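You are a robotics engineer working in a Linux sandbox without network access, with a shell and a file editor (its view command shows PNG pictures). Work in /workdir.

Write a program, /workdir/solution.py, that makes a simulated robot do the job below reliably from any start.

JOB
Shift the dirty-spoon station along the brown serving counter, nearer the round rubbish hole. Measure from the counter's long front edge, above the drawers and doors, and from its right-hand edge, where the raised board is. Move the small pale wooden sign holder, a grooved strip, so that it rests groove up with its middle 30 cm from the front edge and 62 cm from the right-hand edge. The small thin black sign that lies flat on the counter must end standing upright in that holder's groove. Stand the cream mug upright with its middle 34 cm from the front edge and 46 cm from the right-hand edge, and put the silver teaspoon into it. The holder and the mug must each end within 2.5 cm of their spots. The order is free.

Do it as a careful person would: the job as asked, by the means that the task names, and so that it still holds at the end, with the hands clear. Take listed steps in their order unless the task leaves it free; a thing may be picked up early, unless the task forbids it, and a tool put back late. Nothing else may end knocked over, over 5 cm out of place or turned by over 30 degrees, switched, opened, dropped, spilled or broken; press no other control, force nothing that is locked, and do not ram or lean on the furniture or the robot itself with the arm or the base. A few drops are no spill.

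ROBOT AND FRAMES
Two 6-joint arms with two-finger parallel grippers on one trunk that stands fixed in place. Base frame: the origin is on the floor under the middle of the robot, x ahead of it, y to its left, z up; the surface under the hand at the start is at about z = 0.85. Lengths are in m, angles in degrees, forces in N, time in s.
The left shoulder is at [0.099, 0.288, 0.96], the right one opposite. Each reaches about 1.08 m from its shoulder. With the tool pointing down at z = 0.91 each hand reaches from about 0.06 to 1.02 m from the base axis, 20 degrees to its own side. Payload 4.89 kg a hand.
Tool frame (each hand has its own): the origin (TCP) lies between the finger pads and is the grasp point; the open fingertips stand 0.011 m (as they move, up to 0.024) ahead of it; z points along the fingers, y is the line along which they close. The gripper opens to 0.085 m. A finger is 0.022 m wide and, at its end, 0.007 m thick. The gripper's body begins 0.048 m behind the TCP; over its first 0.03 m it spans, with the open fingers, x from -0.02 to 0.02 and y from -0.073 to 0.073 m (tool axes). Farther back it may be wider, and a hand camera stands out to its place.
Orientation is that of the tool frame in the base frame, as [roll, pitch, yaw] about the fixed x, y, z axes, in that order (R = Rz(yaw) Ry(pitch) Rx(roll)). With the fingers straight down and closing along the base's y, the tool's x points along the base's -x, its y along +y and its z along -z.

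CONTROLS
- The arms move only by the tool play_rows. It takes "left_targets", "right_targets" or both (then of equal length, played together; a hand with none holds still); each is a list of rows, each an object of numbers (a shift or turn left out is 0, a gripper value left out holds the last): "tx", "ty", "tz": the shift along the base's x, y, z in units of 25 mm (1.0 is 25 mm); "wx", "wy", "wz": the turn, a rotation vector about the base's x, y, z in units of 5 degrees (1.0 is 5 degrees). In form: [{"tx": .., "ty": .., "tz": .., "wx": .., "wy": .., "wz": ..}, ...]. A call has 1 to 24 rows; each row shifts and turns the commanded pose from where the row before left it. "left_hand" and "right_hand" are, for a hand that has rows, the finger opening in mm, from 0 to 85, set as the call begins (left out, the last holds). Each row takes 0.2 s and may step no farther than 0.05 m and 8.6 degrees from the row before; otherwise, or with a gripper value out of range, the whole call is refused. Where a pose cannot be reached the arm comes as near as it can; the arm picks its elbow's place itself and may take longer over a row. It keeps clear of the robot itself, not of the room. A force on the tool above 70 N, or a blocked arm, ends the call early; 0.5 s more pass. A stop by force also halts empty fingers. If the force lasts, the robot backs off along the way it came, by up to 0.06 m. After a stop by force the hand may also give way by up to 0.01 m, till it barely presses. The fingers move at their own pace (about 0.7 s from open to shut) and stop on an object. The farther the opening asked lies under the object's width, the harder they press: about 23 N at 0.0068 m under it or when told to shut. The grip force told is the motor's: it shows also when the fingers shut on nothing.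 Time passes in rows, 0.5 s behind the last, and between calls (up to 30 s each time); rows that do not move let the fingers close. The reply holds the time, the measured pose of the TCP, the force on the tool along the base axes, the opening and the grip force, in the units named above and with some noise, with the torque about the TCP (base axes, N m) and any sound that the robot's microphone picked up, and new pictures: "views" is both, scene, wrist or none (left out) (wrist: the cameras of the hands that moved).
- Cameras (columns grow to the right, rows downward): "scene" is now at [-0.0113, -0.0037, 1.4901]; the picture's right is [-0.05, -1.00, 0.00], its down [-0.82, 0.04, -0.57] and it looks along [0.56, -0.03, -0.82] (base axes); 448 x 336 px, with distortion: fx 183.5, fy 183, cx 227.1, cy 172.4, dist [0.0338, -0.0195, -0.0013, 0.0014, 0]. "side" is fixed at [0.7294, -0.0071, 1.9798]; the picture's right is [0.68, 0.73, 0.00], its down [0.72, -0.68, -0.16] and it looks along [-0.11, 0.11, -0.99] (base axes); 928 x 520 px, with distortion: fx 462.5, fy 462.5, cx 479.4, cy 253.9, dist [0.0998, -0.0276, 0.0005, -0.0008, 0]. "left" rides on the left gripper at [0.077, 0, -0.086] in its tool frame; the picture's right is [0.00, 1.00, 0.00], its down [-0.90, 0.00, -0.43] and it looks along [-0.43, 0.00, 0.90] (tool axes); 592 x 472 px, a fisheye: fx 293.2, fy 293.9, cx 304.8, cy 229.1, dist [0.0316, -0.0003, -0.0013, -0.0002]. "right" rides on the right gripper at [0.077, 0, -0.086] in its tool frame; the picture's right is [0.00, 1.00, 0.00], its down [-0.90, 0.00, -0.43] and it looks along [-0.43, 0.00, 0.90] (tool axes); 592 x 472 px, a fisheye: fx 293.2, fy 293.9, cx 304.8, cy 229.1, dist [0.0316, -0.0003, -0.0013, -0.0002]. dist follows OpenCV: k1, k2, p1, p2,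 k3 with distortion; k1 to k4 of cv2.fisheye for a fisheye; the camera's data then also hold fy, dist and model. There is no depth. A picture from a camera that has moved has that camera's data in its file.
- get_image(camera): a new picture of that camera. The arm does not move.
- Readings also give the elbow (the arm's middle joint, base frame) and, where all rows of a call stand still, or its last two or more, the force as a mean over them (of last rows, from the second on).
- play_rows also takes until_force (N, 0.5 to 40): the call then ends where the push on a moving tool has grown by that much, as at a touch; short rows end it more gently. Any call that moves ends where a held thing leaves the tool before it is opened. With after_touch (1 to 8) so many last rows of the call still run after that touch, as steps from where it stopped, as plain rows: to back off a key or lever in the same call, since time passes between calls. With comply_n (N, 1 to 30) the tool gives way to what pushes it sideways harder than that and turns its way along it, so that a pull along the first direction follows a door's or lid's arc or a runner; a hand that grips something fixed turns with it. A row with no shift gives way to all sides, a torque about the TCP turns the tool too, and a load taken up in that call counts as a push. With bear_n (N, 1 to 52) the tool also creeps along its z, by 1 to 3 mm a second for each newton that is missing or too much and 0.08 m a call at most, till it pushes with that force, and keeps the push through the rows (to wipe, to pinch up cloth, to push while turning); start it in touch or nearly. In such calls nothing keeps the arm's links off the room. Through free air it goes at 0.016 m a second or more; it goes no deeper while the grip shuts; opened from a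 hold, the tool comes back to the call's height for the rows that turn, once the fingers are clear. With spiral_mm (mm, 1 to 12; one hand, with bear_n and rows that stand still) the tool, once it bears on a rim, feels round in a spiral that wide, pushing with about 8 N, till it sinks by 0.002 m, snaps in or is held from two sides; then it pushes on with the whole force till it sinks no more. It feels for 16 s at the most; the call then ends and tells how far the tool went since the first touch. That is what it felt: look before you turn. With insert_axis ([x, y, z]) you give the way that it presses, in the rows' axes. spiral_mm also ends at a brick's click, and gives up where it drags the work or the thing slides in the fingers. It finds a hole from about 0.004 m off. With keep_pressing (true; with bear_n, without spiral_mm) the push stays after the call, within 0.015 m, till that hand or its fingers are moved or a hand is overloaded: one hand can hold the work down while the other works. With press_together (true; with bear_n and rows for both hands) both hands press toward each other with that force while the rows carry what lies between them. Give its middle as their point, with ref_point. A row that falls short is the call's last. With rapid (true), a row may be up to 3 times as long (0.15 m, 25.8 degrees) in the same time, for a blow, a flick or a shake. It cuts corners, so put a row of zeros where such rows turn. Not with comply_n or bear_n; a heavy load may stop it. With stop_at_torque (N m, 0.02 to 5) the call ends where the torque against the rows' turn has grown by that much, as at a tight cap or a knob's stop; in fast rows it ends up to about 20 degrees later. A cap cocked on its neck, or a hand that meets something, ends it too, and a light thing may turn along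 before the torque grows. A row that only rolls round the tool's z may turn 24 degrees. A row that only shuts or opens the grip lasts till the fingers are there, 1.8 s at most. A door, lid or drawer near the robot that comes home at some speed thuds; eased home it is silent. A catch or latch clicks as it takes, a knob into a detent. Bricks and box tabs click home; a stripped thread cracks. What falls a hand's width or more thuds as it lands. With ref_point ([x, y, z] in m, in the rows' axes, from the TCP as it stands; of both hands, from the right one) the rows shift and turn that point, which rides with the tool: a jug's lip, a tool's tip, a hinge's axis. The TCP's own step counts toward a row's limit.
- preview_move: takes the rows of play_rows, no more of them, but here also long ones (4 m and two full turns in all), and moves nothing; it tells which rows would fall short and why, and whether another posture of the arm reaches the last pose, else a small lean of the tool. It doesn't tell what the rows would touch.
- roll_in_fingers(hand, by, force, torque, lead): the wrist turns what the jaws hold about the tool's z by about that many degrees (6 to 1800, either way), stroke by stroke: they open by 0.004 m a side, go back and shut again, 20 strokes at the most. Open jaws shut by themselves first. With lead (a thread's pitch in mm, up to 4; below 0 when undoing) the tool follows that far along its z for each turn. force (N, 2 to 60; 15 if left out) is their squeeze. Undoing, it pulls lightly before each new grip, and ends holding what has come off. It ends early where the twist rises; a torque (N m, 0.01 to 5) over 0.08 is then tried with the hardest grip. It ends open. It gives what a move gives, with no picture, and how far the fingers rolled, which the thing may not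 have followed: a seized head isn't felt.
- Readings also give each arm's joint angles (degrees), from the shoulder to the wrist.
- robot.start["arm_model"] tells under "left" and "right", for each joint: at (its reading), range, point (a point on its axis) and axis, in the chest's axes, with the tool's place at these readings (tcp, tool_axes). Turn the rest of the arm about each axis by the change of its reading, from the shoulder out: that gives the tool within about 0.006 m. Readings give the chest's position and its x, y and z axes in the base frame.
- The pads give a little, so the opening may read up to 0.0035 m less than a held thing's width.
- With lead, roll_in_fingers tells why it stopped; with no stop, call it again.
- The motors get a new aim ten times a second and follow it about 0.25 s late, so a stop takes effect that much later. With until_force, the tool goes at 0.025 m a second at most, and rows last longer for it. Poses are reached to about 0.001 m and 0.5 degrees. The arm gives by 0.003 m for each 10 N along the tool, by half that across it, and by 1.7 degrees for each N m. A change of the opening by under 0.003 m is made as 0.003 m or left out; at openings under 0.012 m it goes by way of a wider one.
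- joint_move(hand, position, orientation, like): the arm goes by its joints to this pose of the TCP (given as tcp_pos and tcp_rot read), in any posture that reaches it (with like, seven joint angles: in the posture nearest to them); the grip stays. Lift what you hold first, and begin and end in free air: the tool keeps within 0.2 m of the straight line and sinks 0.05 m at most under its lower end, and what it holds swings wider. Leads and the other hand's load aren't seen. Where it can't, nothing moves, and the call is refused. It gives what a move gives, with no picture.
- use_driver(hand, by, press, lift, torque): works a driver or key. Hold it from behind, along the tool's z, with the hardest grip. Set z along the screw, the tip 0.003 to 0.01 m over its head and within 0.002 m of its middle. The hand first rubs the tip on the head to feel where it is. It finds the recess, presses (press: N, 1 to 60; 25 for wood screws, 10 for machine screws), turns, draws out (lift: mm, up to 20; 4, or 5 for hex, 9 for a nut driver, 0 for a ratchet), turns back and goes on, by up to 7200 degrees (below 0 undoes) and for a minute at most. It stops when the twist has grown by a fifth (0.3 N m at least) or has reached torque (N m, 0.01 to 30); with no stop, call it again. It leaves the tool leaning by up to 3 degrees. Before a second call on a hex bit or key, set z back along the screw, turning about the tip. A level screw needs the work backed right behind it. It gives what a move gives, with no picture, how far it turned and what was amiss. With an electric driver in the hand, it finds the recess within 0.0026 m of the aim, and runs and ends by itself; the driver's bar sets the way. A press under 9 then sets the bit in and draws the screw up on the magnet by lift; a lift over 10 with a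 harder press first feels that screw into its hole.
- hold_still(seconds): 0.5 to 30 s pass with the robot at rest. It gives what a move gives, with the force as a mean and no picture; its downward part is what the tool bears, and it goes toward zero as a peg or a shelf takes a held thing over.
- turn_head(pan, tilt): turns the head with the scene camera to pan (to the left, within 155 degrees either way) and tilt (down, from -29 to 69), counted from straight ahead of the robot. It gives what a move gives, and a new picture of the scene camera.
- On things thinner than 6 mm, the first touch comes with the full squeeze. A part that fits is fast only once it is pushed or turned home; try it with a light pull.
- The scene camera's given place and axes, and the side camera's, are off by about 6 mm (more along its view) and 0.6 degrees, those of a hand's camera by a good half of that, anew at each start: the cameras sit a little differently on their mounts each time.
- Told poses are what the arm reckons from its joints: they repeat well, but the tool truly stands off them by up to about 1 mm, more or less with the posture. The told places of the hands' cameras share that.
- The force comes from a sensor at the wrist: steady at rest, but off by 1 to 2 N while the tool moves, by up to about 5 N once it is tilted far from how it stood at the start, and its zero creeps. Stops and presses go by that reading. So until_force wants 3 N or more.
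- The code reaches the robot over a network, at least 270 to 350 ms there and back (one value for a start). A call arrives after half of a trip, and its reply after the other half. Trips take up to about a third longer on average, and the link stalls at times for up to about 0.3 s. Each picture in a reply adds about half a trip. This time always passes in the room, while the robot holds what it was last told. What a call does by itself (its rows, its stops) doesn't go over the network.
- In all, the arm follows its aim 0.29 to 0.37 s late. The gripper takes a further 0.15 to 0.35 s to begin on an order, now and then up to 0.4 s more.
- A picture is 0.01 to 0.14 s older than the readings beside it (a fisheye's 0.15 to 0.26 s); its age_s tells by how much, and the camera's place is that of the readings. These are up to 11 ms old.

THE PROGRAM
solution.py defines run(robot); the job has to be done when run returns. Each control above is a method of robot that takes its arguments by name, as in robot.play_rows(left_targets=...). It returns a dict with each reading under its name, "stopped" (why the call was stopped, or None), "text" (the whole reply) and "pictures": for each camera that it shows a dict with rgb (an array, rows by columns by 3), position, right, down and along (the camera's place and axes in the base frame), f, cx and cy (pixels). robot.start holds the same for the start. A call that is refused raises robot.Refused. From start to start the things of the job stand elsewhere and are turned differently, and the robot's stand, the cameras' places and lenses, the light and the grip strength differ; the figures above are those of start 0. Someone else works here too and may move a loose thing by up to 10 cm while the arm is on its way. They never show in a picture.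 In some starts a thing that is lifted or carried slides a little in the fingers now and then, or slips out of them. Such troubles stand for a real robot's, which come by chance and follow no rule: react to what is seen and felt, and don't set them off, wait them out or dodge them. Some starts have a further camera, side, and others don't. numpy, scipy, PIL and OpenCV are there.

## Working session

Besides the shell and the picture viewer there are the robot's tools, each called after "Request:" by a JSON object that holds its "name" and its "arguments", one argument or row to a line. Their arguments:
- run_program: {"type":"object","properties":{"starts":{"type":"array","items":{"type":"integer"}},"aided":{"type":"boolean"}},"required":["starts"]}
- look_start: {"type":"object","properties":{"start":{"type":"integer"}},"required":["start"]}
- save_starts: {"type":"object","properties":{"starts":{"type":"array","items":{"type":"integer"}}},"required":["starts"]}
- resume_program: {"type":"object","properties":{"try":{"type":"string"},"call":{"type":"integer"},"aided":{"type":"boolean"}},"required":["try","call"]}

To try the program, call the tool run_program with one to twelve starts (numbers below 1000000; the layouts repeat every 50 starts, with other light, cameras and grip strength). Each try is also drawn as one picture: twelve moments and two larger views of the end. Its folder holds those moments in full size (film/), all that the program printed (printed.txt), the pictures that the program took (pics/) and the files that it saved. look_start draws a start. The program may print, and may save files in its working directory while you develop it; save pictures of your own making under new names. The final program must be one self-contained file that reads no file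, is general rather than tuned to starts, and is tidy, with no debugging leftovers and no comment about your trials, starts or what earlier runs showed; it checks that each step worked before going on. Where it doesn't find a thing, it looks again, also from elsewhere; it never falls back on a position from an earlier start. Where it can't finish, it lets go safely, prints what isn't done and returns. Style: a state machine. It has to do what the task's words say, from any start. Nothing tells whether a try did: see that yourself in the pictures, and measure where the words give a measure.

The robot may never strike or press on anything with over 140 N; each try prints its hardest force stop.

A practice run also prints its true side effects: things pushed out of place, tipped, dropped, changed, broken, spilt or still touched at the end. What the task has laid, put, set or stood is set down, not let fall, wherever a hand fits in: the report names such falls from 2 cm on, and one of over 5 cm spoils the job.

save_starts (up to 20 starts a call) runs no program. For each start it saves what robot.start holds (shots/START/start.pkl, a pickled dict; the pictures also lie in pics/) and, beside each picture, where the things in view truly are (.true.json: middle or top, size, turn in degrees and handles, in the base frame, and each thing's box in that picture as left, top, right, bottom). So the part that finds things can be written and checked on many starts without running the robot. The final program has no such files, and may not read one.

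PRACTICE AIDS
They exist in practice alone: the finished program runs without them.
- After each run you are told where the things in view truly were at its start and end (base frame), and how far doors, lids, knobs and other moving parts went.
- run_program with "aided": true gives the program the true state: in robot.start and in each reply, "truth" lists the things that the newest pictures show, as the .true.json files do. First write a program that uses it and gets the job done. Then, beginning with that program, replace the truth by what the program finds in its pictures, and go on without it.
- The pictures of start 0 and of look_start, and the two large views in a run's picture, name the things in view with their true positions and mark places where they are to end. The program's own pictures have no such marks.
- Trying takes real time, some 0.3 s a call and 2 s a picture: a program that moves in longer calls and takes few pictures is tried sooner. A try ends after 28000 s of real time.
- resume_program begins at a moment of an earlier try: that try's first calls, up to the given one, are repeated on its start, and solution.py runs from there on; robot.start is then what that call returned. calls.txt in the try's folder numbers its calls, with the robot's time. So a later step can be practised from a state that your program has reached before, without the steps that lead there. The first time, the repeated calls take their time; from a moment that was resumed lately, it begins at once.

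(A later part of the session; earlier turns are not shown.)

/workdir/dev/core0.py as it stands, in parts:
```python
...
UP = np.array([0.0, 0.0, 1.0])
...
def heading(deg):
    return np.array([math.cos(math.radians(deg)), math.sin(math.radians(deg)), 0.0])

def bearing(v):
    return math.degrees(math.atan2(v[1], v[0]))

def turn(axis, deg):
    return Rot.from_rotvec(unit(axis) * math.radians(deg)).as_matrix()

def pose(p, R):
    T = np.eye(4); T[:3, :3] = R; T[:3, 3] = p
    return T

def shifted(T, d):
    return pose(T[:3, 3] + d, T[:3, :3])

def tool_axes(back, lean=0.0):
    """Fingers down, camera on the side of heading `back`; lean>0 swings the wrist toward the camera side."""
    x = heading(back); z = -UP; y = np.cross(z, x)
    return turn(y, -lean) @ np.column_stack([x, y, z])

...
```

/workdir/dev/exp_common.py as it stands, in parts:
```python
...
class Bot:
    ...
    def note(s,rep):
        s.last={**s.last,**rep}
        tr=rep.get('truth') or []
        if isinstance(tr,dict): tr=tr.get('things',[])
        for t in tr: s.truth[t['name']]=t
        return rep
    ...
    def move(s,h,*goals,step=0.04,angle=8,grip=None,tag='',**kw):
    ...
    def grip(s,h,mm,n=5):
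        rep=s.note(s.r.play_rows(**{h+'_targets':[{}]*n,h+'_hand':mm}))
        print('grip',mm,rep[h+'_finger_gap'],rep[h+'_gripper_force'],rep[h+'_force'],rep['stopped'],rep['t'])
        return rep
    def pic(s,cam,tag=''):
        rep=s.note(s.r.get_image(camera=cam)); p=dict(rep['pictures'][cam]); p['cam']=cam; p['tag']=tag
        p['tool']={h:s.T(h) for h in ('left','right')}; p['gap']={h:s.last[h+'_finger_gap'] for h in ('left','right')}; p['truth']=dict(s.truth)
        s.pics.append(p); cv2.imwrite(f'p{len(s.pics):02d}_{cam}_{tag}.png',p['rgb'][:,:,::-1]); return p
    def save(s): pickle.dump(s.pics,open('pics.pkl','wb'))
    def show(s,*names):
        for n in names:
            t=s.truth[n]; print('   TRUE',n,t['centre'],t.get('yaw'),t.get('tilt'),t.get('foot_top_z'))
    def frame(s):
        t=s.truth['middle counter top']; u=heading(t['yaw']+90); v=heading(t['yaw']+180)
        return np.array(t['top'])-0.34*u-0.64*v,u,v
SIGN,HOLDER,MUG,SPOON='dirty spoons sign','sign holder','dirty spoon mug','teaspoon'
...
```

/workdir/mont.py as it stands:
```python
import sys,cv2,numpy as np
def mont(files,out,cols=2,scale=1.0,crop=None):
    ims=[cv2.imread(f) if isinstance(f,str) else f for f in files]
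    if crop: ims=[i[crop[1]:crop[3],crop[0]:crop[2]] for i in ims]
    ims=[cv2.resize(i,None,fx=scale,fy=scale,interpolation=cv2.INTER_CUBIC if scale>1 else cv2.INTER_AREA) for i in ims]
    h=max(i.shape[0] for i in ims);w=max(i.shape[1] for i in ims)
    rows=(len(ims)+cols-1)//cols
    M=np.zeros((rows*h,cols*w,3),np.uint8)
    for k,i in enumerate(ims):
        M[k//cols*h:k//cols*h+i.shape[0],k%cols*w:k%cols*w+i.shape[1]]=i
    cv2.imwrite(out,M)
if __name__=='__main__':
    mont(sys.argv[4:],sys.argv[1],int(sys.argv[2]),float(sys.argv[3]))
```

```bash
cd /workdir/runs/004_start0; ls . pics | head -60; grep -v "^left_\|^chest\|^head" printed.txt | head -40 | cut -c1-400; cat calls.txt | cut -c1-150 | head -14; python3 ../../mont.py ../../v/a.png 3 1 p0[1-6]*.png
```

```text
.:
calls.txt
film
film.png
p01_right_high.png
p02_right_low.png
p03_right_slid.png
p04_right_pre.png
p05_left_pre.png
p06_right_under.png
p07_left_under.png
p08_left_raised.png
p09_left_shut.png
p10_right_shut.png
p11_left_up.png
p12_right_up.png
p13_scene_up.png
pics
pics.pkl
printed.txt
solution.py

pics:
000_left.json
000_left.png
000_right.json
000_right.png
000_scene.json
000_scene.png
000_side.json
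000_side.png
004_right.json
004_right.png
006_right.json
006_right.png
012_right.json
012_right.png
018_right.json
018_right.png
019_left.json
019_left.png
021_right.json
021_right.png
023_left.json
023_left.png
025_left.json
025_left.png
028_left.json
028_left.png
029_right.json
029_right.png
033_left.json
033_left.png
034_right.json
034_right.png
035_scene.json
035_scene.png
{'stopped': <class 'NoneType'>, 'text': <class 'str'>, 't': <class 'float'>, 'left_tcp_pos': <class 'list'>, 'left_tcp_rot': <class 'list'>, 'left_force': <class 'list'>, 'left_ft_torque': <class 'list'>, 'left_finger_gap': <class 'float'>, 'left_gripper_force': <class 'float'>, 'left_joint angles': <class 'list'>, 'left_elbow': <class 'list'>, 'right_tcp_pos': <class 'list'>, 'right_tcp_rot': <cl
 left t 2.5 pos [0.3295, 0.6802, 1.1995] err [-0.5  0.2 -0.5] 0.1 F [0.7, -0.1, -0.8] gap 0.0852 0.1 [-65.0, -18.4, 0.0, 96.9, 78.5, 89.9, -44.9]
 right t 5.0 pos [0.4322, 0.1063, 1.0493] err [ 0.1 -0.8 -0.7] 0.14 F [1.0, 0.0, 0.0] gap 0.04 0.1 [42.7, 19.9, 0.0, 80.1, 100.0, 89.9, -2.4]
 right t 7.2 pos [0.4318, 0.1079, 0.9309] err [-0.3  0.8  0.9] 0.1 F [0.4, 0.2, 0.6] gap 0.04 0.0 [42.9, 25.0, 0.0, 91.1, 116.1, 90.1, -2.1]
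 right t 9.3 pos [0.4324, 0.1069, 0.8857] err [ 0.3 -0.2 -0.3] 0.14 F [-0.1, 0.2, 0.5] gap 0.04 0.0 [42.8, 27.9, 0.0, 94.2, 122.1, 90.1, -2.2]
STOP stopped in row 9 (right hand): the force on the tool changed by as much as was asked; the commanded pose now lies on the row's line, as far along as the tool got
touch right t 12.0 pos [0.4325, 0.1067, 0.8724] err [ 0.4 -0.4  7.4] 0.0 F [0.2, 0.3, 1.5] gap 0.04 0.4 [42.8, 28.8, 0.0, 94.9, 123.8, 90.0, -2.2]
t: 12.0
right_tcp_pos: [0.4325, 0.1067, 0.8724]
right_tcp_rot: [180.0, 0.0, -135.0]
right_force: [0.2, 0.3, 1.5]
right_ft_torque: [0.0, 0.03, 0.01]
right_finger_gap: 0.04
right_gripper_force: 0.4
right_joint angles: [42.8, 28.8, 0.0, 94.9, 123.8, 90.0, -2.2]
right_elbow: [0.206, -0.276, 1.3322]
right joints allow a turn about the tool's z of: [170.0, -170.0]
stopped in row 9 (right hand): the force on the tool changed by as much as was asked; the commanded pose now lies on the row's line, as far along as the tool got
drag right t 15.4 pos [0.3676, 0.0415, 0.8723] err [ 0.7  0.4 -0.1] 0.32 F [2.7, 3.4, 6.8] gap 0.0404 0.5 [42.3, 18.4, 0.0, 111.1, 129.9, 90.0, -2.6]
t: 15.4
right_tcp_pos: [0.3676, 0.0415, 0.8723]
right_tcp_rot: [180.0, 0.3, -135.1]
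right_force: [2.7, 3.4, 6.8]
right_ft_torque: [0.03, 0.06, -0.05]
right_finger_gap: 0.0404
right_gripper_force: 0.5
right_joint angles: [42.3, 18.4, 0.0, 111.1, 129.9, 90.0, -2.6]
right_elbow: [0.155, -0.3241, 1.3631]
right joints allow a turn about the tool's z of: [170.0, -170.0]
 right t 17.0 pos [0.3667, 0.0403, 0.9292] err [-0.9 -1.2 -3.1] 0.0 F [0.0, 0.2, -0.4] gap 0.04 0.1 [42.3, 13.5, 0.0, 107.6, 121.4, 90.0, -2.6]
   TRUE dirty spoons sign [0.457, 0.011, 0.851] -48.0 90 [0.85, 0.853]
overhang -0.0322994231491121
 right t 21.6 pos [0.4071, -0.0389, 0.9649] err [-0.4 -0.4  0.2] 0.22 F [0.0, -0.1, 3.3] gap 0.04 0.1 [24.3, 8.7, 0.0, 146.6, 208.4, 73.0, 77.6]
 left t 24.8 pos [0.3101, 0.3808, 1.0265] err [ 16.2 242.4 142.4] 61.29 F [2.0, -0.3, 0.0] gap 0.0852 0.2 [-67.0, -28.2, 0.0, 133.2, 50.7, 62.5, -12.9]
 right t 27.0 pos [0.4071, -0.0386, 0.8606] err [-0.4 -0.1 -0.1] 0.37 F [-0.8, -1.8, 6.7] gap 0.0445 0.0 [24.2, 34.5, 0.0, 147.4, 235.3, 72.8, 77.7]
STOP stopped in row 2 (right hand): the force on the tool changed by as much as was asked; the commanded pose now lies on the row's line, as far along as the tool got
 right t 29.6 pos [0.4084, -0.0372, 0.8608] err [-30.9 -30.5   0.1] 0.33 F [-1.9, -0.4, 6.1] gap 0.0449 0.1 [24.7, 33.9, 0.0, 147.0, 233.9, 73.5, 78.0]
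STOP stopped in row 4 (right hand): the force on the tool passed its limit at 82 N (the readings are from after the stop); the commanded pose is now the measured one
 right t 32.2 pos [0.4212, -0.0238, 0.8571] err [-22.1 -21.1 -36.8] 2.12 F [0.0, 0.0, 5.1] gap 0.0757 0.0 [26.0, 32.9, 0.0, 143.7, 227.9, 74.7, 78.4]
   TRUE dirty spoons sign [0.457, 0.011, 0.851] -48.0 90 [0.85, 0.853]
1 2.5 s play_rows
2 5.0 s play_rows
3 5.4 s get_image
4 7.2 s play_rows
5 7.6 s get_image
6 9.3 s play_rows
7 12.0 s play_rows
8 15.4 s play_rows
9 17.0 s play_rows
10 17.4 s get_image
11 21.6 s play_rows
12 24.8 s play_rows
13 27.0 s play_rows
14 27.3 s get_image
```

View /workdir/v/a.png

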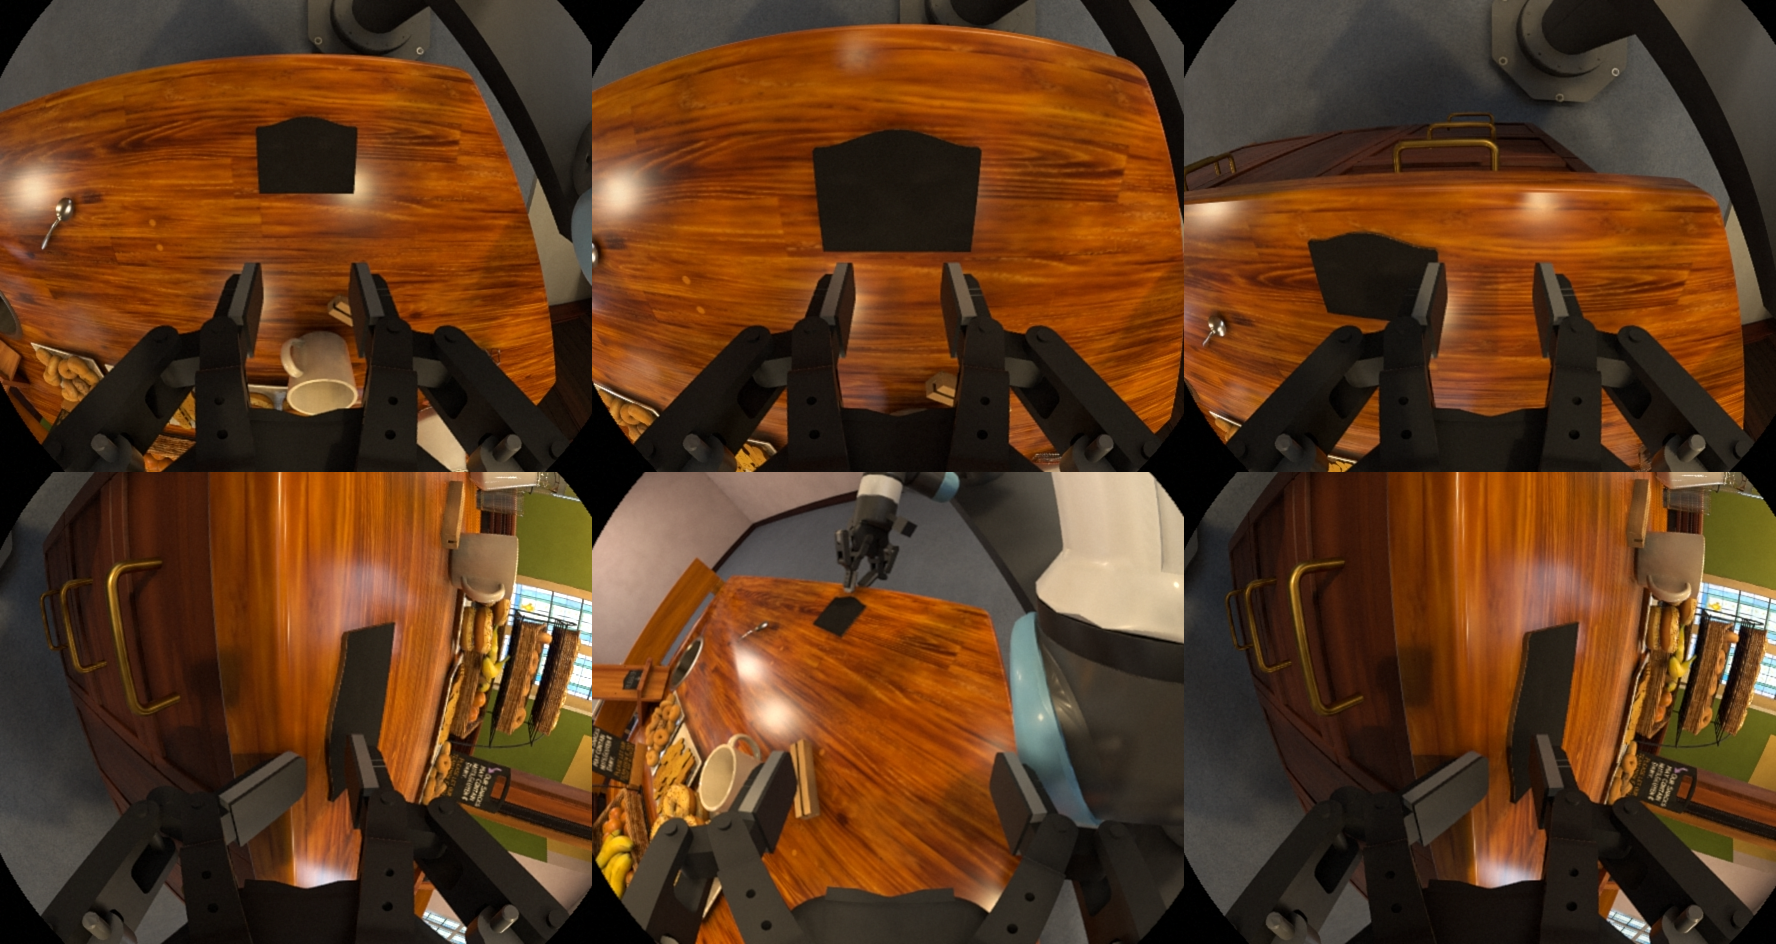

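```bash
cd /workdir/dev && cat > exp1.py <<'E'
def run(robot):
    b=Bot(robot)
    try: go(b)
    finally: b.save()
def slide(b,o,u,v,over=0.03):
    ub=bearing(u)
    for k in range(4):
        t=b.truth[SIGN]; sg=np.array(t['centre']); sg[2]=0.85
        cr=heading(t['yaw']-90)
        if abs((sg-o)@u-0.039+over)<0.003 and cr@-u>0.998: return
        R=tool_axes(bearing(cr))
        b.move('right',pose(sg+0.08*UP-0.02*cr,R),grip=40); b.pic('right','low')
        b.move('right',pose(sg+0.036*UP-0.02*cr,R),step=0.02); b.pic('right','near'); b.show(SIGN)
        if np.linalg.norm((b.truth[SIGN]['centre']-sg)[:2])>0.004: continue
        r=b.move('right',pose(sg+0.015*UP-0.02*cr,R),step=0.002,until_force=4,tag='touch')
        T=b.T('right'); d=(sg-o)@u-0.039+over
        G=pose(sg-d*u+0.02*u,tool_axes(ub+180)); G[2,3]=T[2,3]
        r=b.move('right',G,step=0.008,bear_n=6,tag='drag')
        T=b.T('right'); b.move('right',shifted(T,0.06*UP),step=0.02); b.pic('right','slid'); b.show(SIGN)
def scoop(b,o,u,v,al=35):
    sg=np.array(b.truth[SIGN]['centre']); crest=sg-0.039*u; crest[2]=0.85
    print('overhang',-(crest-o)@u)
    assert -(crest-o)@u>0.025
    g=0.04; dd=0.026
    z=u*math.cos(math.radians(al))-UP*math.sin(math.radians(al)); n=np.cross(z,v); n*=np.sign(n[2])
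    R=np.column_stack([v,np.cross(z,v),z])
    G=pose(crest+(dd-0.0225)*z+g/2*n,R)
    b.move('right',shifted(b.T('right'),0.03*UP),shifted(G,-0.045*u+0.1*UP))
    b.move('right',shifted(G,-0.045*u-0.004*UP),step=0.02); b.pic('right','pre')
    r=b.move('right',shifted(G,-0.004*UP),step=0.005,until_force=8); b.pic('right','under')
    assert not r['stopped']
    ph=math.radians(22)
    r=b.move('right',*[shifted(G,0.078*((1-math.cos(f))*u+math.sin(f)*UP)) for f in np.linspace(0,ph,6)],until_force=8); b.pic('right','raised'); b.show(SIGN)
    assert not r['stopped']
    b.grip('right',0); b.pic('right','shut'); b.show(SIGN)
    b.move('right',shifted(b.T('right'),0.03*UP),step=0.01)
    b.move('right',pose(sg+0.1*UP+0.08*u,tool_axes(bearing(v))),step=0.02,angle=5); b.pic('right','up'); b.pic('scene','up'); b.show(SIGN)
def go(b):
    o,u,v=b.frame(); ub=bearing(u)
    b.move('left',pose([0.33,0.68,1.2],tool_axes(200)))
    slide(b,o,u,v); scoop(b,o,u,v)
E
cat core0.py exp_common.py exp1.py > ../solution.py
```

```text
(no output)
```

Request:
{"name": "run_program", "arguments": {
  "starts": [7],
  "aided": true
}}

```text
start 7: the program ran to its end; ended at 48 s after 30 calls; force stops 0; side effects: sign dirty is still touched; picture: runs/005_start7/film.png
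truly, at the start (base frame, m): sign holder middle [0.441, 0.292, 0.859], turned -82.0 degrees; middle counter top top [0.742, 0.035, 0.85], turned -45.0 degrees; dirty spoons sign middle [0.347, 0.093, 0.851], turned -45.0 degrees; dirty spoons holder groove top [0.441, 0.292, 0.857], turned -82.0 degrees; dirty spoon mug middle [0.522, 0.282, 0.894], turned -3.0 degrees; teaspoon middle [0.626, -0.102, 0.855], turned 129.0 degrees; iced doughnut middle [0.685, 0.373, 0.931]; iced doughnut middle [0.634, 0.373, 0.906], turned 165.0 degrees; iced doughnut middle [0.689, 0.434, 0.904], turned -55.0 degrees; iced doughnut middle [0.628, 0.375, 0.875], turned -45.0 degrees; iced doughnut middle [0.699, 0.313, 0.906], turned -125.0 degrees; iced doughnut middle [0.692, 0.428, 0.873], turned 95.0 degrees; iced doughnut middle [0.706, 0.316, 0.876], turned 25.0 degrees; square plate middle [0.692, 0.378, 0.859], turned -47.0 degrees; cinnamon sachet middle [0.401, 0.522, 0.889], turned -59.0 degrees; sugar sachet middle [0.387, 0.518, 0.895], turned -28.0 degrees
truly, at the end (base frame, m): sign holder middle [0.441, 0.292, 0.859], turned -82.0 degrees; middle counter top top [0.742, 0.035, 0.85], turned -45.0 degrees; dirty spoons sign middle [0.339, 0.083, 0.914], turned -45.0 degrees; dirty spoons holder groove top [0.441, 0.292, 0.857], turned -82.0 degrees; dirty spoon mug middle [0.522, 0.282, 0.894], turned -3.0 degrees; teaspoon middle [0.626, -0.102, 0.855], turned 129.0 degrees; top counter drawer middle [0.48, 0.156, 0.674], slid to 0.0 (shut 0.0, open 0.38); glass milk jug middle [0.515, 0.636, 0.944], turned -62.0 degrees; sweetener sachet middle [0.371, 0.529, 0.899], turned -103.0 degrees; sweetener sachet middle [0.368, 0.528, 0.894], turned -88.0 degrees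; sugar sachet middle [0.388, 0.54, 0.889], turned 16.0 degrees; demerara sachet middle [0.39, 0.529, 0.89], turned 42.0 degrees; sugar sachet middle [0.387, 0.518, 0.895], turned -28.0 degrees; cinnamon sachet middle [0.4, 0.531, 0.89], turned -23.0 degrees; cinnamon sachet middle [0.401, 0.522, 0.889], turned -59.0 degrees; china oat milk jug middle [0.457, 0.773, 0.894], turned -25.0 degrees
truly, parts that move: sachet jar clip turns from 0 (shut) to 150 (open) degrees: 150 at the start, 150 to 150 on the way, 150 at the end; top counter drawer slides from 0 (shut) to 380 (open) mm: 0 at the start, 0 to 0 on the way, 0 at the end
.4, 6.2] gap 0.0405 1.4 [48.1, 14.2, 0.0, 116.4, 130.9, 90.1, 3.0]
 right t 15.7 pos [0.2956, 0.0418, 0.9325] err [-1.  -1.7 -2.8] 0.0 F [-0.4, -0.5, -0.5] gap 0.0405 0.2 [48.1, 8.9, 0.0, 112.7, 121.9, 90.2, 3.0]
   TRUE dirty spoons sign [0.288, 0.034, 0.851] -46.0 90 [0.85, 0.853]
 right t 17.4 pos [0.3021, 0.0481, 0.9303] err [-0.3  0.2  0.3] 0.28 F [-0.3, -0.2, 0.4] gap 0.0405 0.0 [47.8, 10.4, 0.0, 111.2, 121.4, 89.8, 3.8]
 right t 19.5 pos [0.3021, 0.0484, 0.8858] err [-0.3  0.5 -0.2] 0.24 F [-0.2, -0.2, 0.3] gap 0.0405 0.0 [48.0, 14.1, 0.0, 114.5, 128.7, 90.2, 3.9]
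   TRUE dirty spoons sign [0.288, 0.034, 0.851] -46.0 90 [0.85, 0.853]
STOP stopped in row 8 (right hand): the force on the tool changed by as much as was asked; the commanded pose now lies on the row's line, as far along as the tool got
touch right t 22.4 pos [0.3028, 0.0485, 0.8755] err [ 0.4  0.6 10.5] 0.17 F [-0.2, -0.3, 0.8] gap 0.0405 0.2 [48.0, 15.1, 0.0, 115.2, 130.3, 90.1, 3.9]
drag right t 23.8 pos [0.296, 0.0417, 0.8754] err [ 0.4  0.1 -0.1] 0.45 F [1.4, 1.4, 4.3] gap 0.0405 0.6 [47.9, 14.0, 0.0, 116.6, 130.7, 89.8, 3.3]
 right t 25.4 pos [0.2955, 0.0408, 0.9327] err [-0.5 -0.9 -2.7] 0.14 F [-0.1, -0.2, -0.3] gap 0.0405 0.1 [47.8, 8.9, 0.0, 112.6, 121.4, 89.8, 3.3]
   TRUE dirty spoons sign [0.282, 0.028, 0.851] -45.0 90 [0.85, 0.853]
overhang 0.029218866814117603
 right t 29.7 pos [0.233, -0.0212, 0.9649] err [0.3 0.1 0.5] 0.64 F [-2.5, 2.0, -1.3] gap 0.0405 0.1 [51.3, 1.7, 0.0, 155.4, 211.7, 94.8, 93.4]
 right t 31.8 pos [0.2332, -0.0217, 0.8595] err [ 0.5 -0.4 -0.9] 0.1 F [-2.6, 1.4, -1.0] gap 0.0405 0.1 [51.8, 37.3, 0.0, 156.2, 248.4, 95.6, 94.0]
 right t 35.2 pos [0.2636, 0.01, 0.8608] err [-1.  -0.6  0.4] 0.1 F [-3.1, 1.3, -1.5] gap 0.0405 0.1 [50.8, 35.0, 0.0, 150.3, 240.2, 94.8, 93.4]
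 right t 38.0 pos [0.2694, 0.0154, 0.894] err [0.8 0.8 0.4] 0.1 F [-2.5, 1.4, -1.7] gap 0.0405 0.1 [50.6, 26.0, 0.0, 149.9, 230.8, 94.7, 93.3]
   TRUE dirty spoons sign [0.286, 0.032, 0.866] -45.0 69 [0.85, 0.881]
grip 0 0.0027 30.4 [-1.8, 2.1, 0.9] None 41.2
   TRUE dirty spoons sign [0.292, 0.037, 0.873] -45.0 56 [0.85, 0.896]
 right t 43.3 pos [0.2688, 0.0156, 0.9236] err [-0.5  0.1 -0.9] 0.4 F [-2.5, 1.6, -1.9] gap 0.0027 30.7 [50.7, 18.1, 0.0, 149.8, 222.7, 94.7, 93.4]
 right t 46.6 pos [0.3382, 0.0833, 0.9513] err [-0.4 -1.3  0.3] 0.33 F [-0.4, -0.2, 0.1] gap 0.0027 30.7 [47.6, 14.9, 0.0, 102.2, 117.3, 90.0, 92.5]
   TRUE dirty spoons sign [0.339, 0.083, 0.914] -45.0 0 [0.875, 0.953]
```

```bash
cd /workdir/runs/005_start7; ls p*.png; head -8 printed.txt | cut -c1-200; python3 ../../mont.py ../../v/a.png 3 1 p02*.png p03*.png p07*.png p08* p09* p1[01]*.png p12* p0[5]*.png
```

```text
p01_right_low.png
p02_right_near.png
p03_right_slid.png
p04_right_low.png
p05_right_near.png
p06_right_slid.png
p07_right_pre.png
p08_right_under.png
p09_right_raised.png
p10_right_shut.png
p11_right_up.png
p12_scene_up.png
 left t 2.9 pos [0.3296, 0.6797, 1.1991] err [-0.4 -0.3 -0.9] 0.28 F [1.0, -0.8, 0.1] gap 0.0852 0.0 [-65.0, -18.6, 0.0, 97.1, 78.6, 89.8, -45.2]
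 right t 5.7 pos [0.3601, 0.107, 0.9302] err [-1.  -0.1  0.2] 0.24 F [-0.2, -0.1, 0.3] gap 0.0405 0.1 [47.6, 20.2, 0.0, 98.4, 118.7, 90.1, 2.5]
 right t 7.8 pos [0.3619, 0.1073, 0.8862] err [0.8 0.2 0.2] 0.41 F [0.0, -0.2, 0.1] gap 0.0405 0.1 [47.5, 23.6, 0.0, 100.6, 123.9, 90.0, 2.5]
   TRUE dirty spoons sign [0.347, 0.093, 0.851] -45.0 90 [0.85, 0.853]
STOP stopped in row 8 (right hand): the force on the tool changed by as much as was asked; the commanded pose now lies on the row's line, as far along as the tool got
touch right t 10.9 pos [0.3614, 0.1067, 0.8755] err [ 0.3 -0.4 10.5] 0.3 F [-0.2, 0.4, 0.7] gap 0.0405 0.0 [47.4, 24.2, 0.0, 101.7, 125.9, 89.7, 2.3]
drag right t 14.2 pos [0.2966, 0.0435, 0.8753] err [ 1.   1.9 -0.2] 0.33 F [2.2, 1.4, 6.2] gap 0.0405 1.4 [48.1, 14.2, 0.0, 116.4, 130.9, 90.1, 3.0]
 right t 15.7 pos [0.2956, 0.0418, 0.9325] err [-1.  -1.7 -2.8] 0.0 F [-0.4, -0.5, -0.5] gap 0.0405 0.2 [48.1, 8.9, 0.0, 112.7, 121.9, 90.2, 3.0]
```

View /workdir/v/a.png

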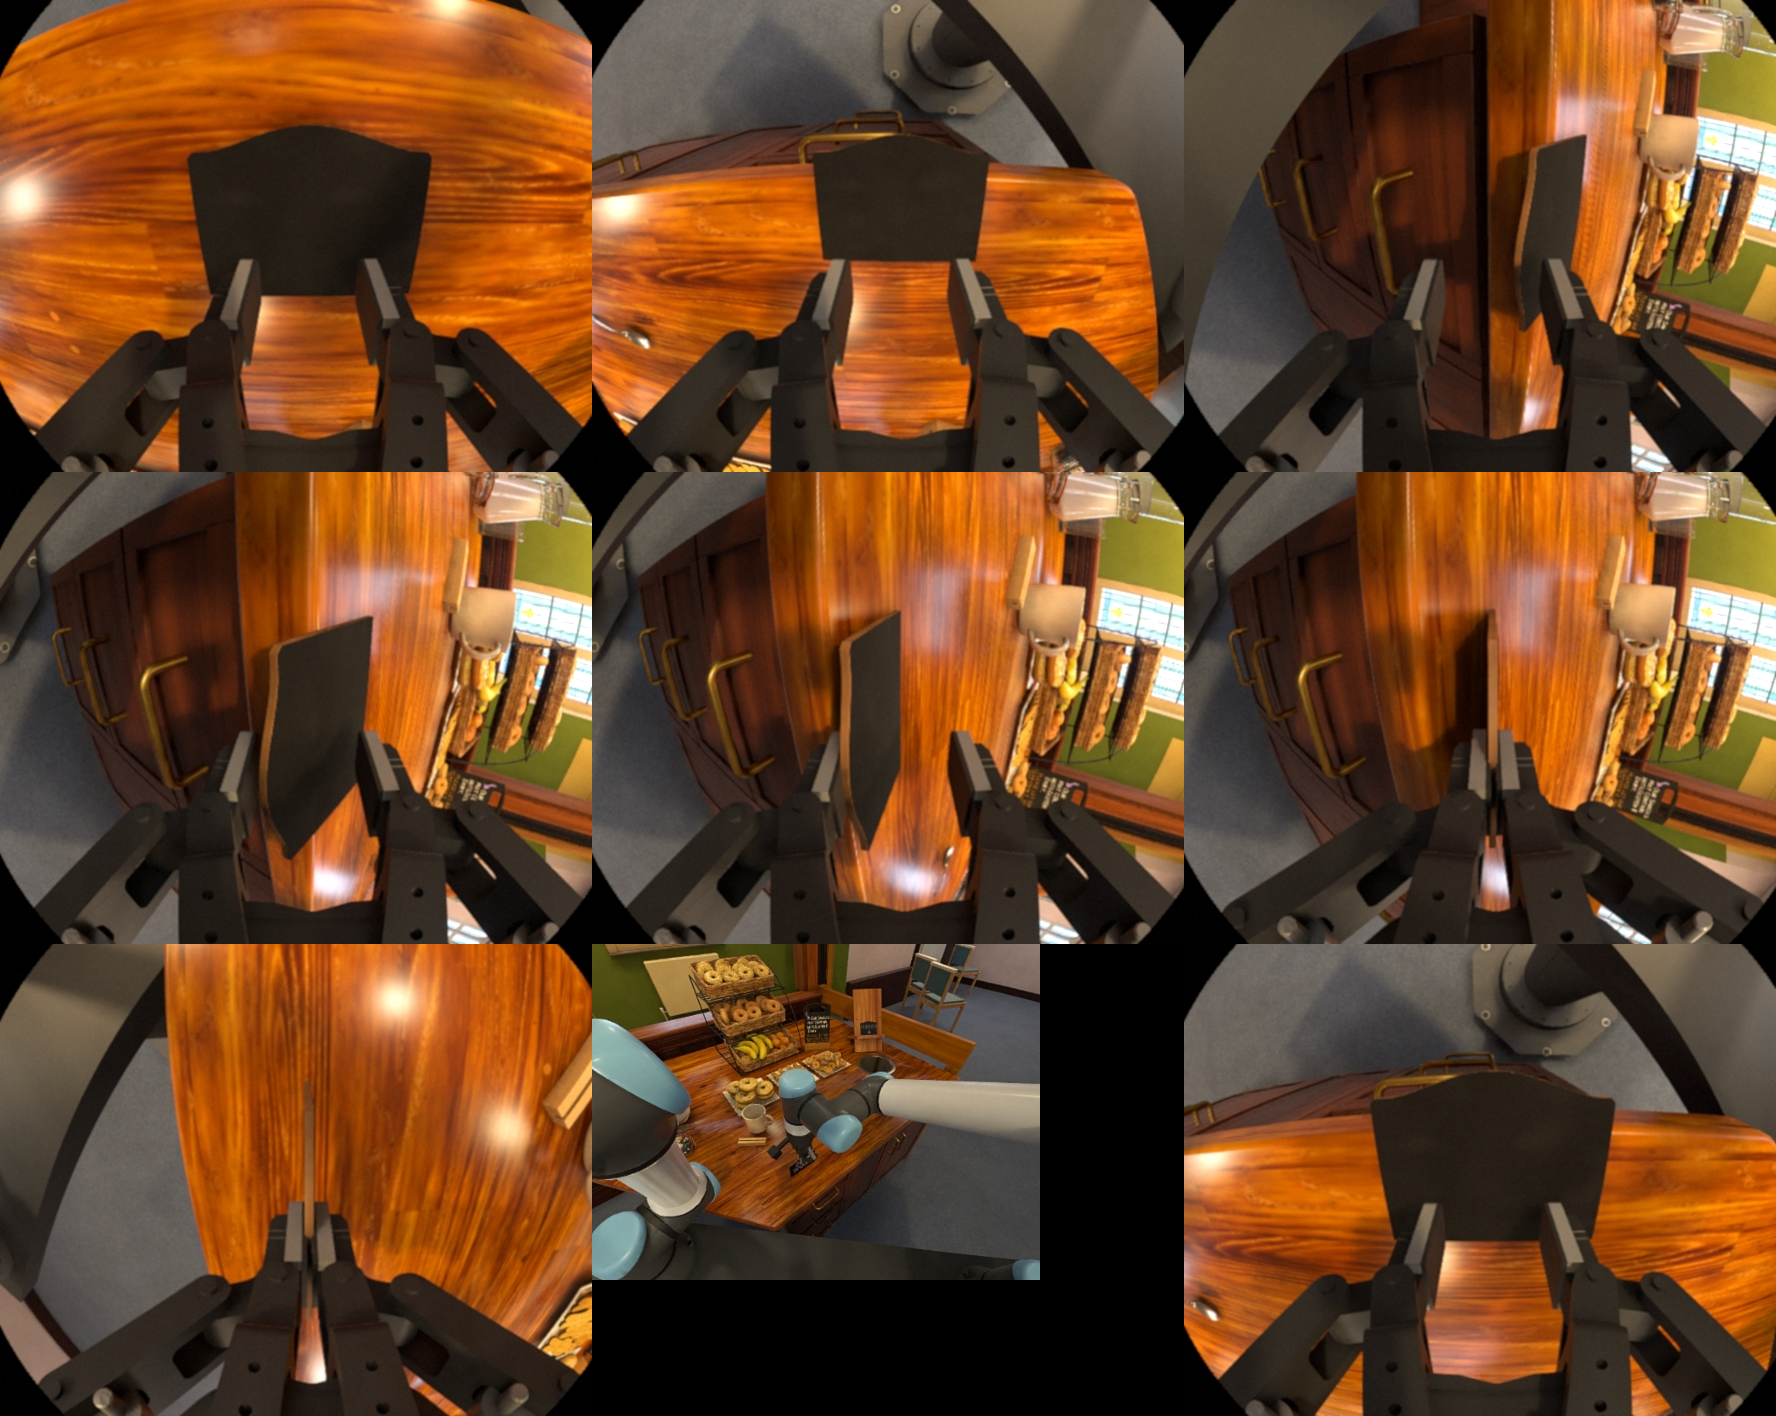

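```bash
cd /workdir/dev && python3 - <<'E'
s=open('exp1.py').read()
s=s[:s.index('def go(b)')]
s=s.replace("T=b.T('right'); d=(sg-o)","b.note(b.r.play_rows(right_targets=[{}]*4,bear_n=8)); T=b.T('right'); d=(sg-o)").replace('bear_n=6','bear_n=8')
s+='''
def P(t,z=0.85): return np.array([t['centre'][0],t['centre'][1],z])
BASE=np.array([0.06,-0.42,0])
def mug(b,o,u,v):
    h='right'
    for k in range(3):
        c=P(b.truth[MUG]); back=bearing(BASE-c)-8
        b.move(h,pose(c+0.22*UP+0.06*heading(back),tool_axes(back,10)),grip=85); b.pic(h,'mughigh')
        R=tool_axes(back,30); rad=R[:,1]*np.sign(R[:,1]@v)
        G=pose(c+0.041*rad+0.075*UP-0.010*R[:,2],R)
        b.move(h,shifted(G,0.05*UP),grip=36); b.pic(h,'mugnear')
        if np.linalg.norm(P(b.truth[MUG])-c)>0.004: continue
        r=b.move(h,G,step=0.005,until_force=6); b.pic(h,'mugat')
        if np.linalg.norm(P(b.truth[MUG])-c)>0.004:
            b.move(h,shifted(G,0.05*UP)); continue
        break
    b.grip(h,0); b.move(h,shifted(G,0.02*UP),step=0.005); b.pic(h,'mugheld'); b.show(MUG)
    goal=o+0.34*u+0.46*v; dy=bearing(BASE-goal)-8-back
    Q=turn(UP,dy); D=pose(goal+Q@(G[:3,3]-c),Q@R)
    b.move(h,shifted(G,0.02*UP-0.03*u-0.05*v),shifted(D,0.02*UP-0.04*u+0.05*v),shifted(D,0.02*UP),step=0.02); b.pic(h,'mugover'); b.show(MUG)
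    b.move(h,shifted(D,-0.005*UP),step=0.002,until_force=5); b.show(MUG)
    b.grip(h,36); b.move(h,shifted(b.T(h),0.06*UP),step=0.015); b.pic(h,'mugput'); b.show(MUG); print('goal',goal)
def spoon(b,o,u,v):
    h='right'
    for k in range(3):
        t=b.truth[SPOON]; c=P(t); s=heading(t['yaw'])
        R=tool_axes(t['yaw'])
        q=b.q(h); j7=(bearing(c-BASE)-12+180-t['yaw']+180)%360-180
        print('j7',j7)
        if abs(j7)>170: R=tool_axes(t['yaw']+np.sign(j7)*(abs(j7)-170))
        b.move(h,pose(c+0.2*UP,tool_axes(bearing(c-BASE)-12+180-j7/2)),pose(c+0.12*UP,R),grip=30); b.pic(h,'spoonhigh')
        G=pose(c-0.04*s+0.0255*UP,R)
        b.move(h,shifted(G,0.02*UP),step=0.02); b.pic(h,'spoonnear')
        if np.linalg.norm(P(b.truth[SPOON])-c)>0.004: continue
        r=b.move(h,shifted(G,-0.006*UP),step=0.002,until_force=4); b.move(h,shifted(b.T(h),0.0012*UP)); b.pic(h,'spoonat')
        break
    b.grip(h,0); b.move(h,shifted(G,0.03*UP),step=0.01); b.pic(h,'spoonheld'); b.show(SPOON)
    m=P(b.truth[MUG]); back=bearing(BASE-m)-8
    tip=np.array([0.105,0,0.020]); R=tool_axes(back,70)
    b.move(h,pose(c+0.15*UP,tool_axes(bearing(c-BASE)-12+180-j7/2)),pose(c+0.2*UP,tool_axes(back,20)))
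    D=pose(m+0.015*heading(back)+0.012*UP-R@tip,R)
    b.move(h,shifted(D,0.1*UP)); b.pic(h,'spoonover'); b.show(SPOON)
    b.move(h,shifted(D,-0.012*UP),step=0.005,until_force=3); b.pic(h,'spoonin'); b.pic('scene','spoonin'); b.show(SPOON,MUG)
    b.grip(h,30); b.move(h,shifted(b.T(h),0.05*UP-0.03*R[:,2]),step=0.015)
    b.move(h,pose(m+0.22*UP+0.08*heading(back),tool_axes(back,20))); b.pic(h,'spoonput'); b.show(SPOON,MUG)
def holder(b,o,u,v):
    h='right'
    for k in range(3):
        t=b.truth[HOLDER]; c=P(t); R=tool_axes(t['yaw']+180)
        b.move(h,pose(c+0.14*UP-0.03*v,R),grip=45); b.pic(h,'holderhigh')
        G=pose(c+0.027*UP,R)
        b.move(h,shifted(G,0.025*UP),step=0.02); b.pic(h,'holdernear')
        if np.linalg.norm(P(b.truth[HOLDER])-c)>0.004: continue
        r=b.move(h,G,step=0.005,until_force=5); b.pic(h,'holderat')
        break
    b.grip(h,0); b.move(h,shifted(G,0.02*UP),step=0.01); b.pic(h,'holderheld'); b.show(HOLDER)
    goal=o+0.30*u+0.62*v; D=pose(goal+0.027*UP,tool_axes(bearing(v)))
    b.move(h,shifted(D,0.02*UP),step=0.03); b.pic(h,'holderover')
    b.move(h,shifted(D,-0.005*UP),step=0.002,until_force=4); D=b.T(h); b.grip(h,45); b.pic(h,'holderopen')
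    b.move(h,shifted(D,0.07*UP),step=0.015); b.pic(h,'holderput'); b.show(HOLDER); print('goal',goal)
    return D
def insert(b,D):
    h='right'; G=D.copy(); G[2,3]=0.857+0.076
    b.move(h,shifted(G,0.03*UP-0.02*D[:3,1]),step=0.03); b.pic(h,'beside')
    b.move(h,shifted(G,0.016*UP),step=0.01); b.pic(h,'above'); b.pic('scene','above'); b.show(SIGN,HOLDER)
    b.move(h,shifted(G,-0.006*UP),step=0.001,until_force=4); b.pic(h,'in'); b.show(SIGN,HOLDER)
    b.grip(h,25); b.move(h,shifted(b.T(h),0.05*UP),step=0.01); b.pic(h,'done'); b.show(SIGN,HOLDER)
    b.move(h,pose(G[:3,3]+0.1*UP+0.15*heading(bearing(D[:3,0])+90),tool_axes(bearing(D[:3,0])+90,15)),grip=85); b.pic(h,'check'); b.pic('scene','check')
def go(b):
    o,u,v=b.frame(); ub=bearing(u)
    b.move('left',pose([0.33,0.68,1.2],tool_axes(200)))
    for k,(uu,vv,z,back) in enumerate([(0.12,0.7,0.12,ub+180),(0.14,0.7,0.14,ub+120),(0.14,0.72,0.10,ub+60),(0.14,0.7,0.25,ub+130),(0.12,0.3,0.25,ub+110)]):
        b.move('right',pose(o+uu*u+vv*v+z*UP,tool_axes(back))); b.pic('right','survey')
    mug(b,o,u,v); spoon(b,o,u,v); D=holder(b,o,u,v); b.move('right',shifted(b.T('right'),0.05*UP))
    slide(b,o,u,v); scoop(b,o,u,v); insert(b,D)
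'''
open('exp2.py','w').write(s)
E
cat core0.py exp_common.py exp2.py > ../solution.py
```

```text
(no output)
```

Request:
{"name": "run_program", "arguments": {
  "starts": [1],
  "aided": true
}}

```text
start 1: the program ran to its end; ended at 196 s after 108 calls; force stops 0; side effects: sign dirty on the floor; sign dirty was dropped, not set down; picture: runs/006_start1/film.png
truly, at the start (base frame, m): sign holder middle [0.477, 0.256, 0.859], turned -82.0 degrees; middle counter top top [0.778, 0.0, 0.85], turned -45.0 degrees; dirty spoons sign middle [0.383, 0.057, 0.851], turned -45.0 degrees; dirty spoons holder groove top [0.477, 0.256, 0.857], turned -82.0 degrees; dirty spoon mug middle [0.557, 0.246, 0.894], turned -3.0 degrees; teaspoon middle [0.669, -0.154, 0.855], turned 121.0 degrees; iced doughnut middle [0.669, 0.338, 0.906], turned 165.0 degrees; iced doughnut middle [0.72, 0.338, 0.931]; iced doughnut middle [0.663, 0.34, 0.875], turned -45.0 degrees; iced doughnut middle [0.734, 0.278, 0.906], turned -125.0 degrees; iced doughnut middle [0.725, 0.399, 0.904], turned -55.0 degrees; iced doughnut middle [0.727, 0.393, 0.873], turned 95.0 degrees; iced doughnut middle [0.741, 0.281, 0.876], turned 25.0 degrees; square plate middle [0.728, 0.343, 0.859], turned -47.0 degrees; sugar sachet middle [0.423, 0.483, 0.895], turned -28.0 degrees; cinnamon sachet middle [0.436, 0.487, 0.889], turned -59.0 degrees
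truly, at the end (base frame, m): sign holder middle [0.764, -0.043, 0.859], turned -45.0 degrees; middle counter top top [0.778, 0.0, 0.85], turned -45.0 degrees; dirty spoons sign middle [0.345, -0.057, 0.001], turned -68.0 degrees; dirty spoons holder groove top [0.764, -0.043, 0.857], turned -45.0 degrees; dirty spoon mug middle [0.899, -0.13, 0.894], turned -52.0 degrees; teaspoon middle [0.928, -0.12, 0.909], turned -132.0 degrees; glass milk jug middle [0.55, 0.6, 0.944], turned -62.0 degrees; sweetener sachet middle [0.406, 0.494, 0.899], turned -103.0 degrees; china oat milk jug middle [0.493, 0.738, 0.894], turned -25.0 degrees; mini doughnut middle [0.948, 0.001, 0.876], turned 137.0 degrees; sweetener sachet middle [0.404, 0.492, 0.894], turned -88.0 degrees; sugar sachet middle [0.423, 0.505, 0.889], turned 16.0 degrees; demerara sachet middle [0.425, 0.494, 0.89], turned 42.0 degrees; sugar sachet middle [0.423, 0.483, 0.895], turned -28.0 degrees; cinnamon sachet middle [0.435, 0.495, 0.89], turned -23.0 degrees; cinnamon sachet middle [0.436, 0.487, 0.889], turned -59.0 degrees
truly, parts that move: sachet jar clip turns from 0 (shut) to 150 (open) degrees: 150 at the start, 150 to 150 on the way, 150 at the end; top counter drawer slides from 0 (shut) to 380 (open) mm: 0 at the start, 0 to 0 on the way, 0 at the end
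gap 0.0399 0.1 [42.2, 7.4, 0.0, 114.5, 121.9, 90.1, -2.7]
   TRUE dirty spoons sign [0.318, -0.007, 0.851] -46.0 90 [0.85, 0.853]
overhang 0.029218866814117603
 right t 152.9 pos [0.2711, -0.0553, 0.9651] err [2.4 1.  0.7] 2.77 F [0.2, -3.3, -0.7] gap 0.0399 0.1 [36.4, -3.8, 0.0, 159.3, 209.0, 81.8, 82.6]
 right t 154.1 pos [0.2712, -0.0552, 0.9652] err [  2.5   1.1 104.8] 2.89 F [0.3, -3.2, -0.7] gap 0.0399 0.1 [36.4, -3.8, 0.0, 159.3, 209.0, 81.8, 82.5]
 right t 160.4 pos [0.3005, -0.0252, 0.8596] err [-0.1 -0.8 -0.8] 0.3 F [-0.2, -3.9, -0.3] gap 0.0399 0.0 [39.3, 36.1, 0.0, 154.0, 244.8, 85.4, 86.9]
 right t 163.3 pos [0.305, -0.0205, 0.8931] err [ 0.4 -0.1 -0.5] 0.25 F [-0.7, -3.8, -1.6] gap 0.0399 0.1 [39.3, 26.2, 0.0, 153.8, 235.0, 85.3, 86.6]
   TRUE dirty spoons sign [0.345, -0.057, 0.001] -68.0 90 [0.0, 0.003]
grip 0 0.0 32.7 [-0.6, -3.9, -1.8] None 166.6
   TRUE dirty spoons sign [0.345, -0.057, 0.001] -68.0 90 [0.0, 0.003]
 right t 168.8 pos [0.3041, -0.0206, 0.9236] err [-0.9  0.   0.6] 0.0 F [-0.1, -4.0, -1.7] gap 0.0 32.7 [39.4, 16.9, 0.0, 153.7, 225.7, 85.4, 86.6]
 right t 172.4 pos [0.3749, 0.0493, 0.9516] err [ 0.3 -0.3  0.6] 0.17 F [-0.5, -0.4, 0.8] gap 0.0 32.5 [42.4, 13.7, 0.0, 103.5, 117.1, 89.9, 87.2]
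   TRUE dirty spoons sign [0.345, -0.057, 0.001] -68.0 90 [0.0, 0.003]
 right t 177.2 pos [0.75, -0.0578, 0.9625] err [ 0.6 -1.1 -0.4] 0.2 F [-0.8, 0.0, 0.4] gap 0.0 33.0 [17.8, 41.6, 0.0, 59.3, 100.9, 89.8, 63.1]
 right t 179.5 pos [0.763, -0.0416, 0.9487] err [-0.6  1.  -0.3] 0.22 F [-0.2, -0.1, 0.9] gap 0.0 33.0 [18.6, 45.0, 0.0, 55.4, 100.5, 89.9, 63.9]
   TRUE dirty spoons sign [0.345, -0.057, 0.001] -68.0 90 [0.0, 0.003]
   TRUE sign holder [0.764, -0.043, 0.859] -45.0 0 [0.85, 0.868]
 right t 186.0 pos [0.7635, -0.0414, 0.9274] err [-0.1  1.2  0.4] 0.33 F [-0.4, -0.4, 0.7] gap 0.0 32.8 [18.6, 45.8, 0.0, 57.1, 103.1, 89.9, 63.4]
   TRUE dirty spoons sign [0.345, -0.057, 0.001] -68.0 90 [0.0, 0.003]
   TRUE sign holder [0.764, -0.043, 0.859] -45.0 0 [0.85, 0.868]
grip 25 0.0248 0.1 [-0.1, -0.4, 0.6] None 189.2
 right t 191.2 pos [0.7632, -0.0415, 0.9769] err [-0.3 -0.1 -0.5] 0.1 F [-0.3, -0.2, 0.0] gap 0.0248 0.0 [18.6, 44.3, 0.0, 52.3, 96.9, 89.9, 63.4]
   TRUE dirty spoons sign [0.345, -0.057, 0.001] -68.0 90 [0.0, 0.003]
   TRUE sign holder [0.764, -0.043, 0.859] -45.0 0 [0.85, 0.868]
 right t 195.2 pos [0.6576, -0.1483, 1.0334] err [0.3 0.2 0.4] 0.22 F [-0.1, -1.2, -0.5] gap 0.0848 0.1 [9.4, 15.4, 0.0, 93.0, 120.8, 81.3, -34.8]
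```

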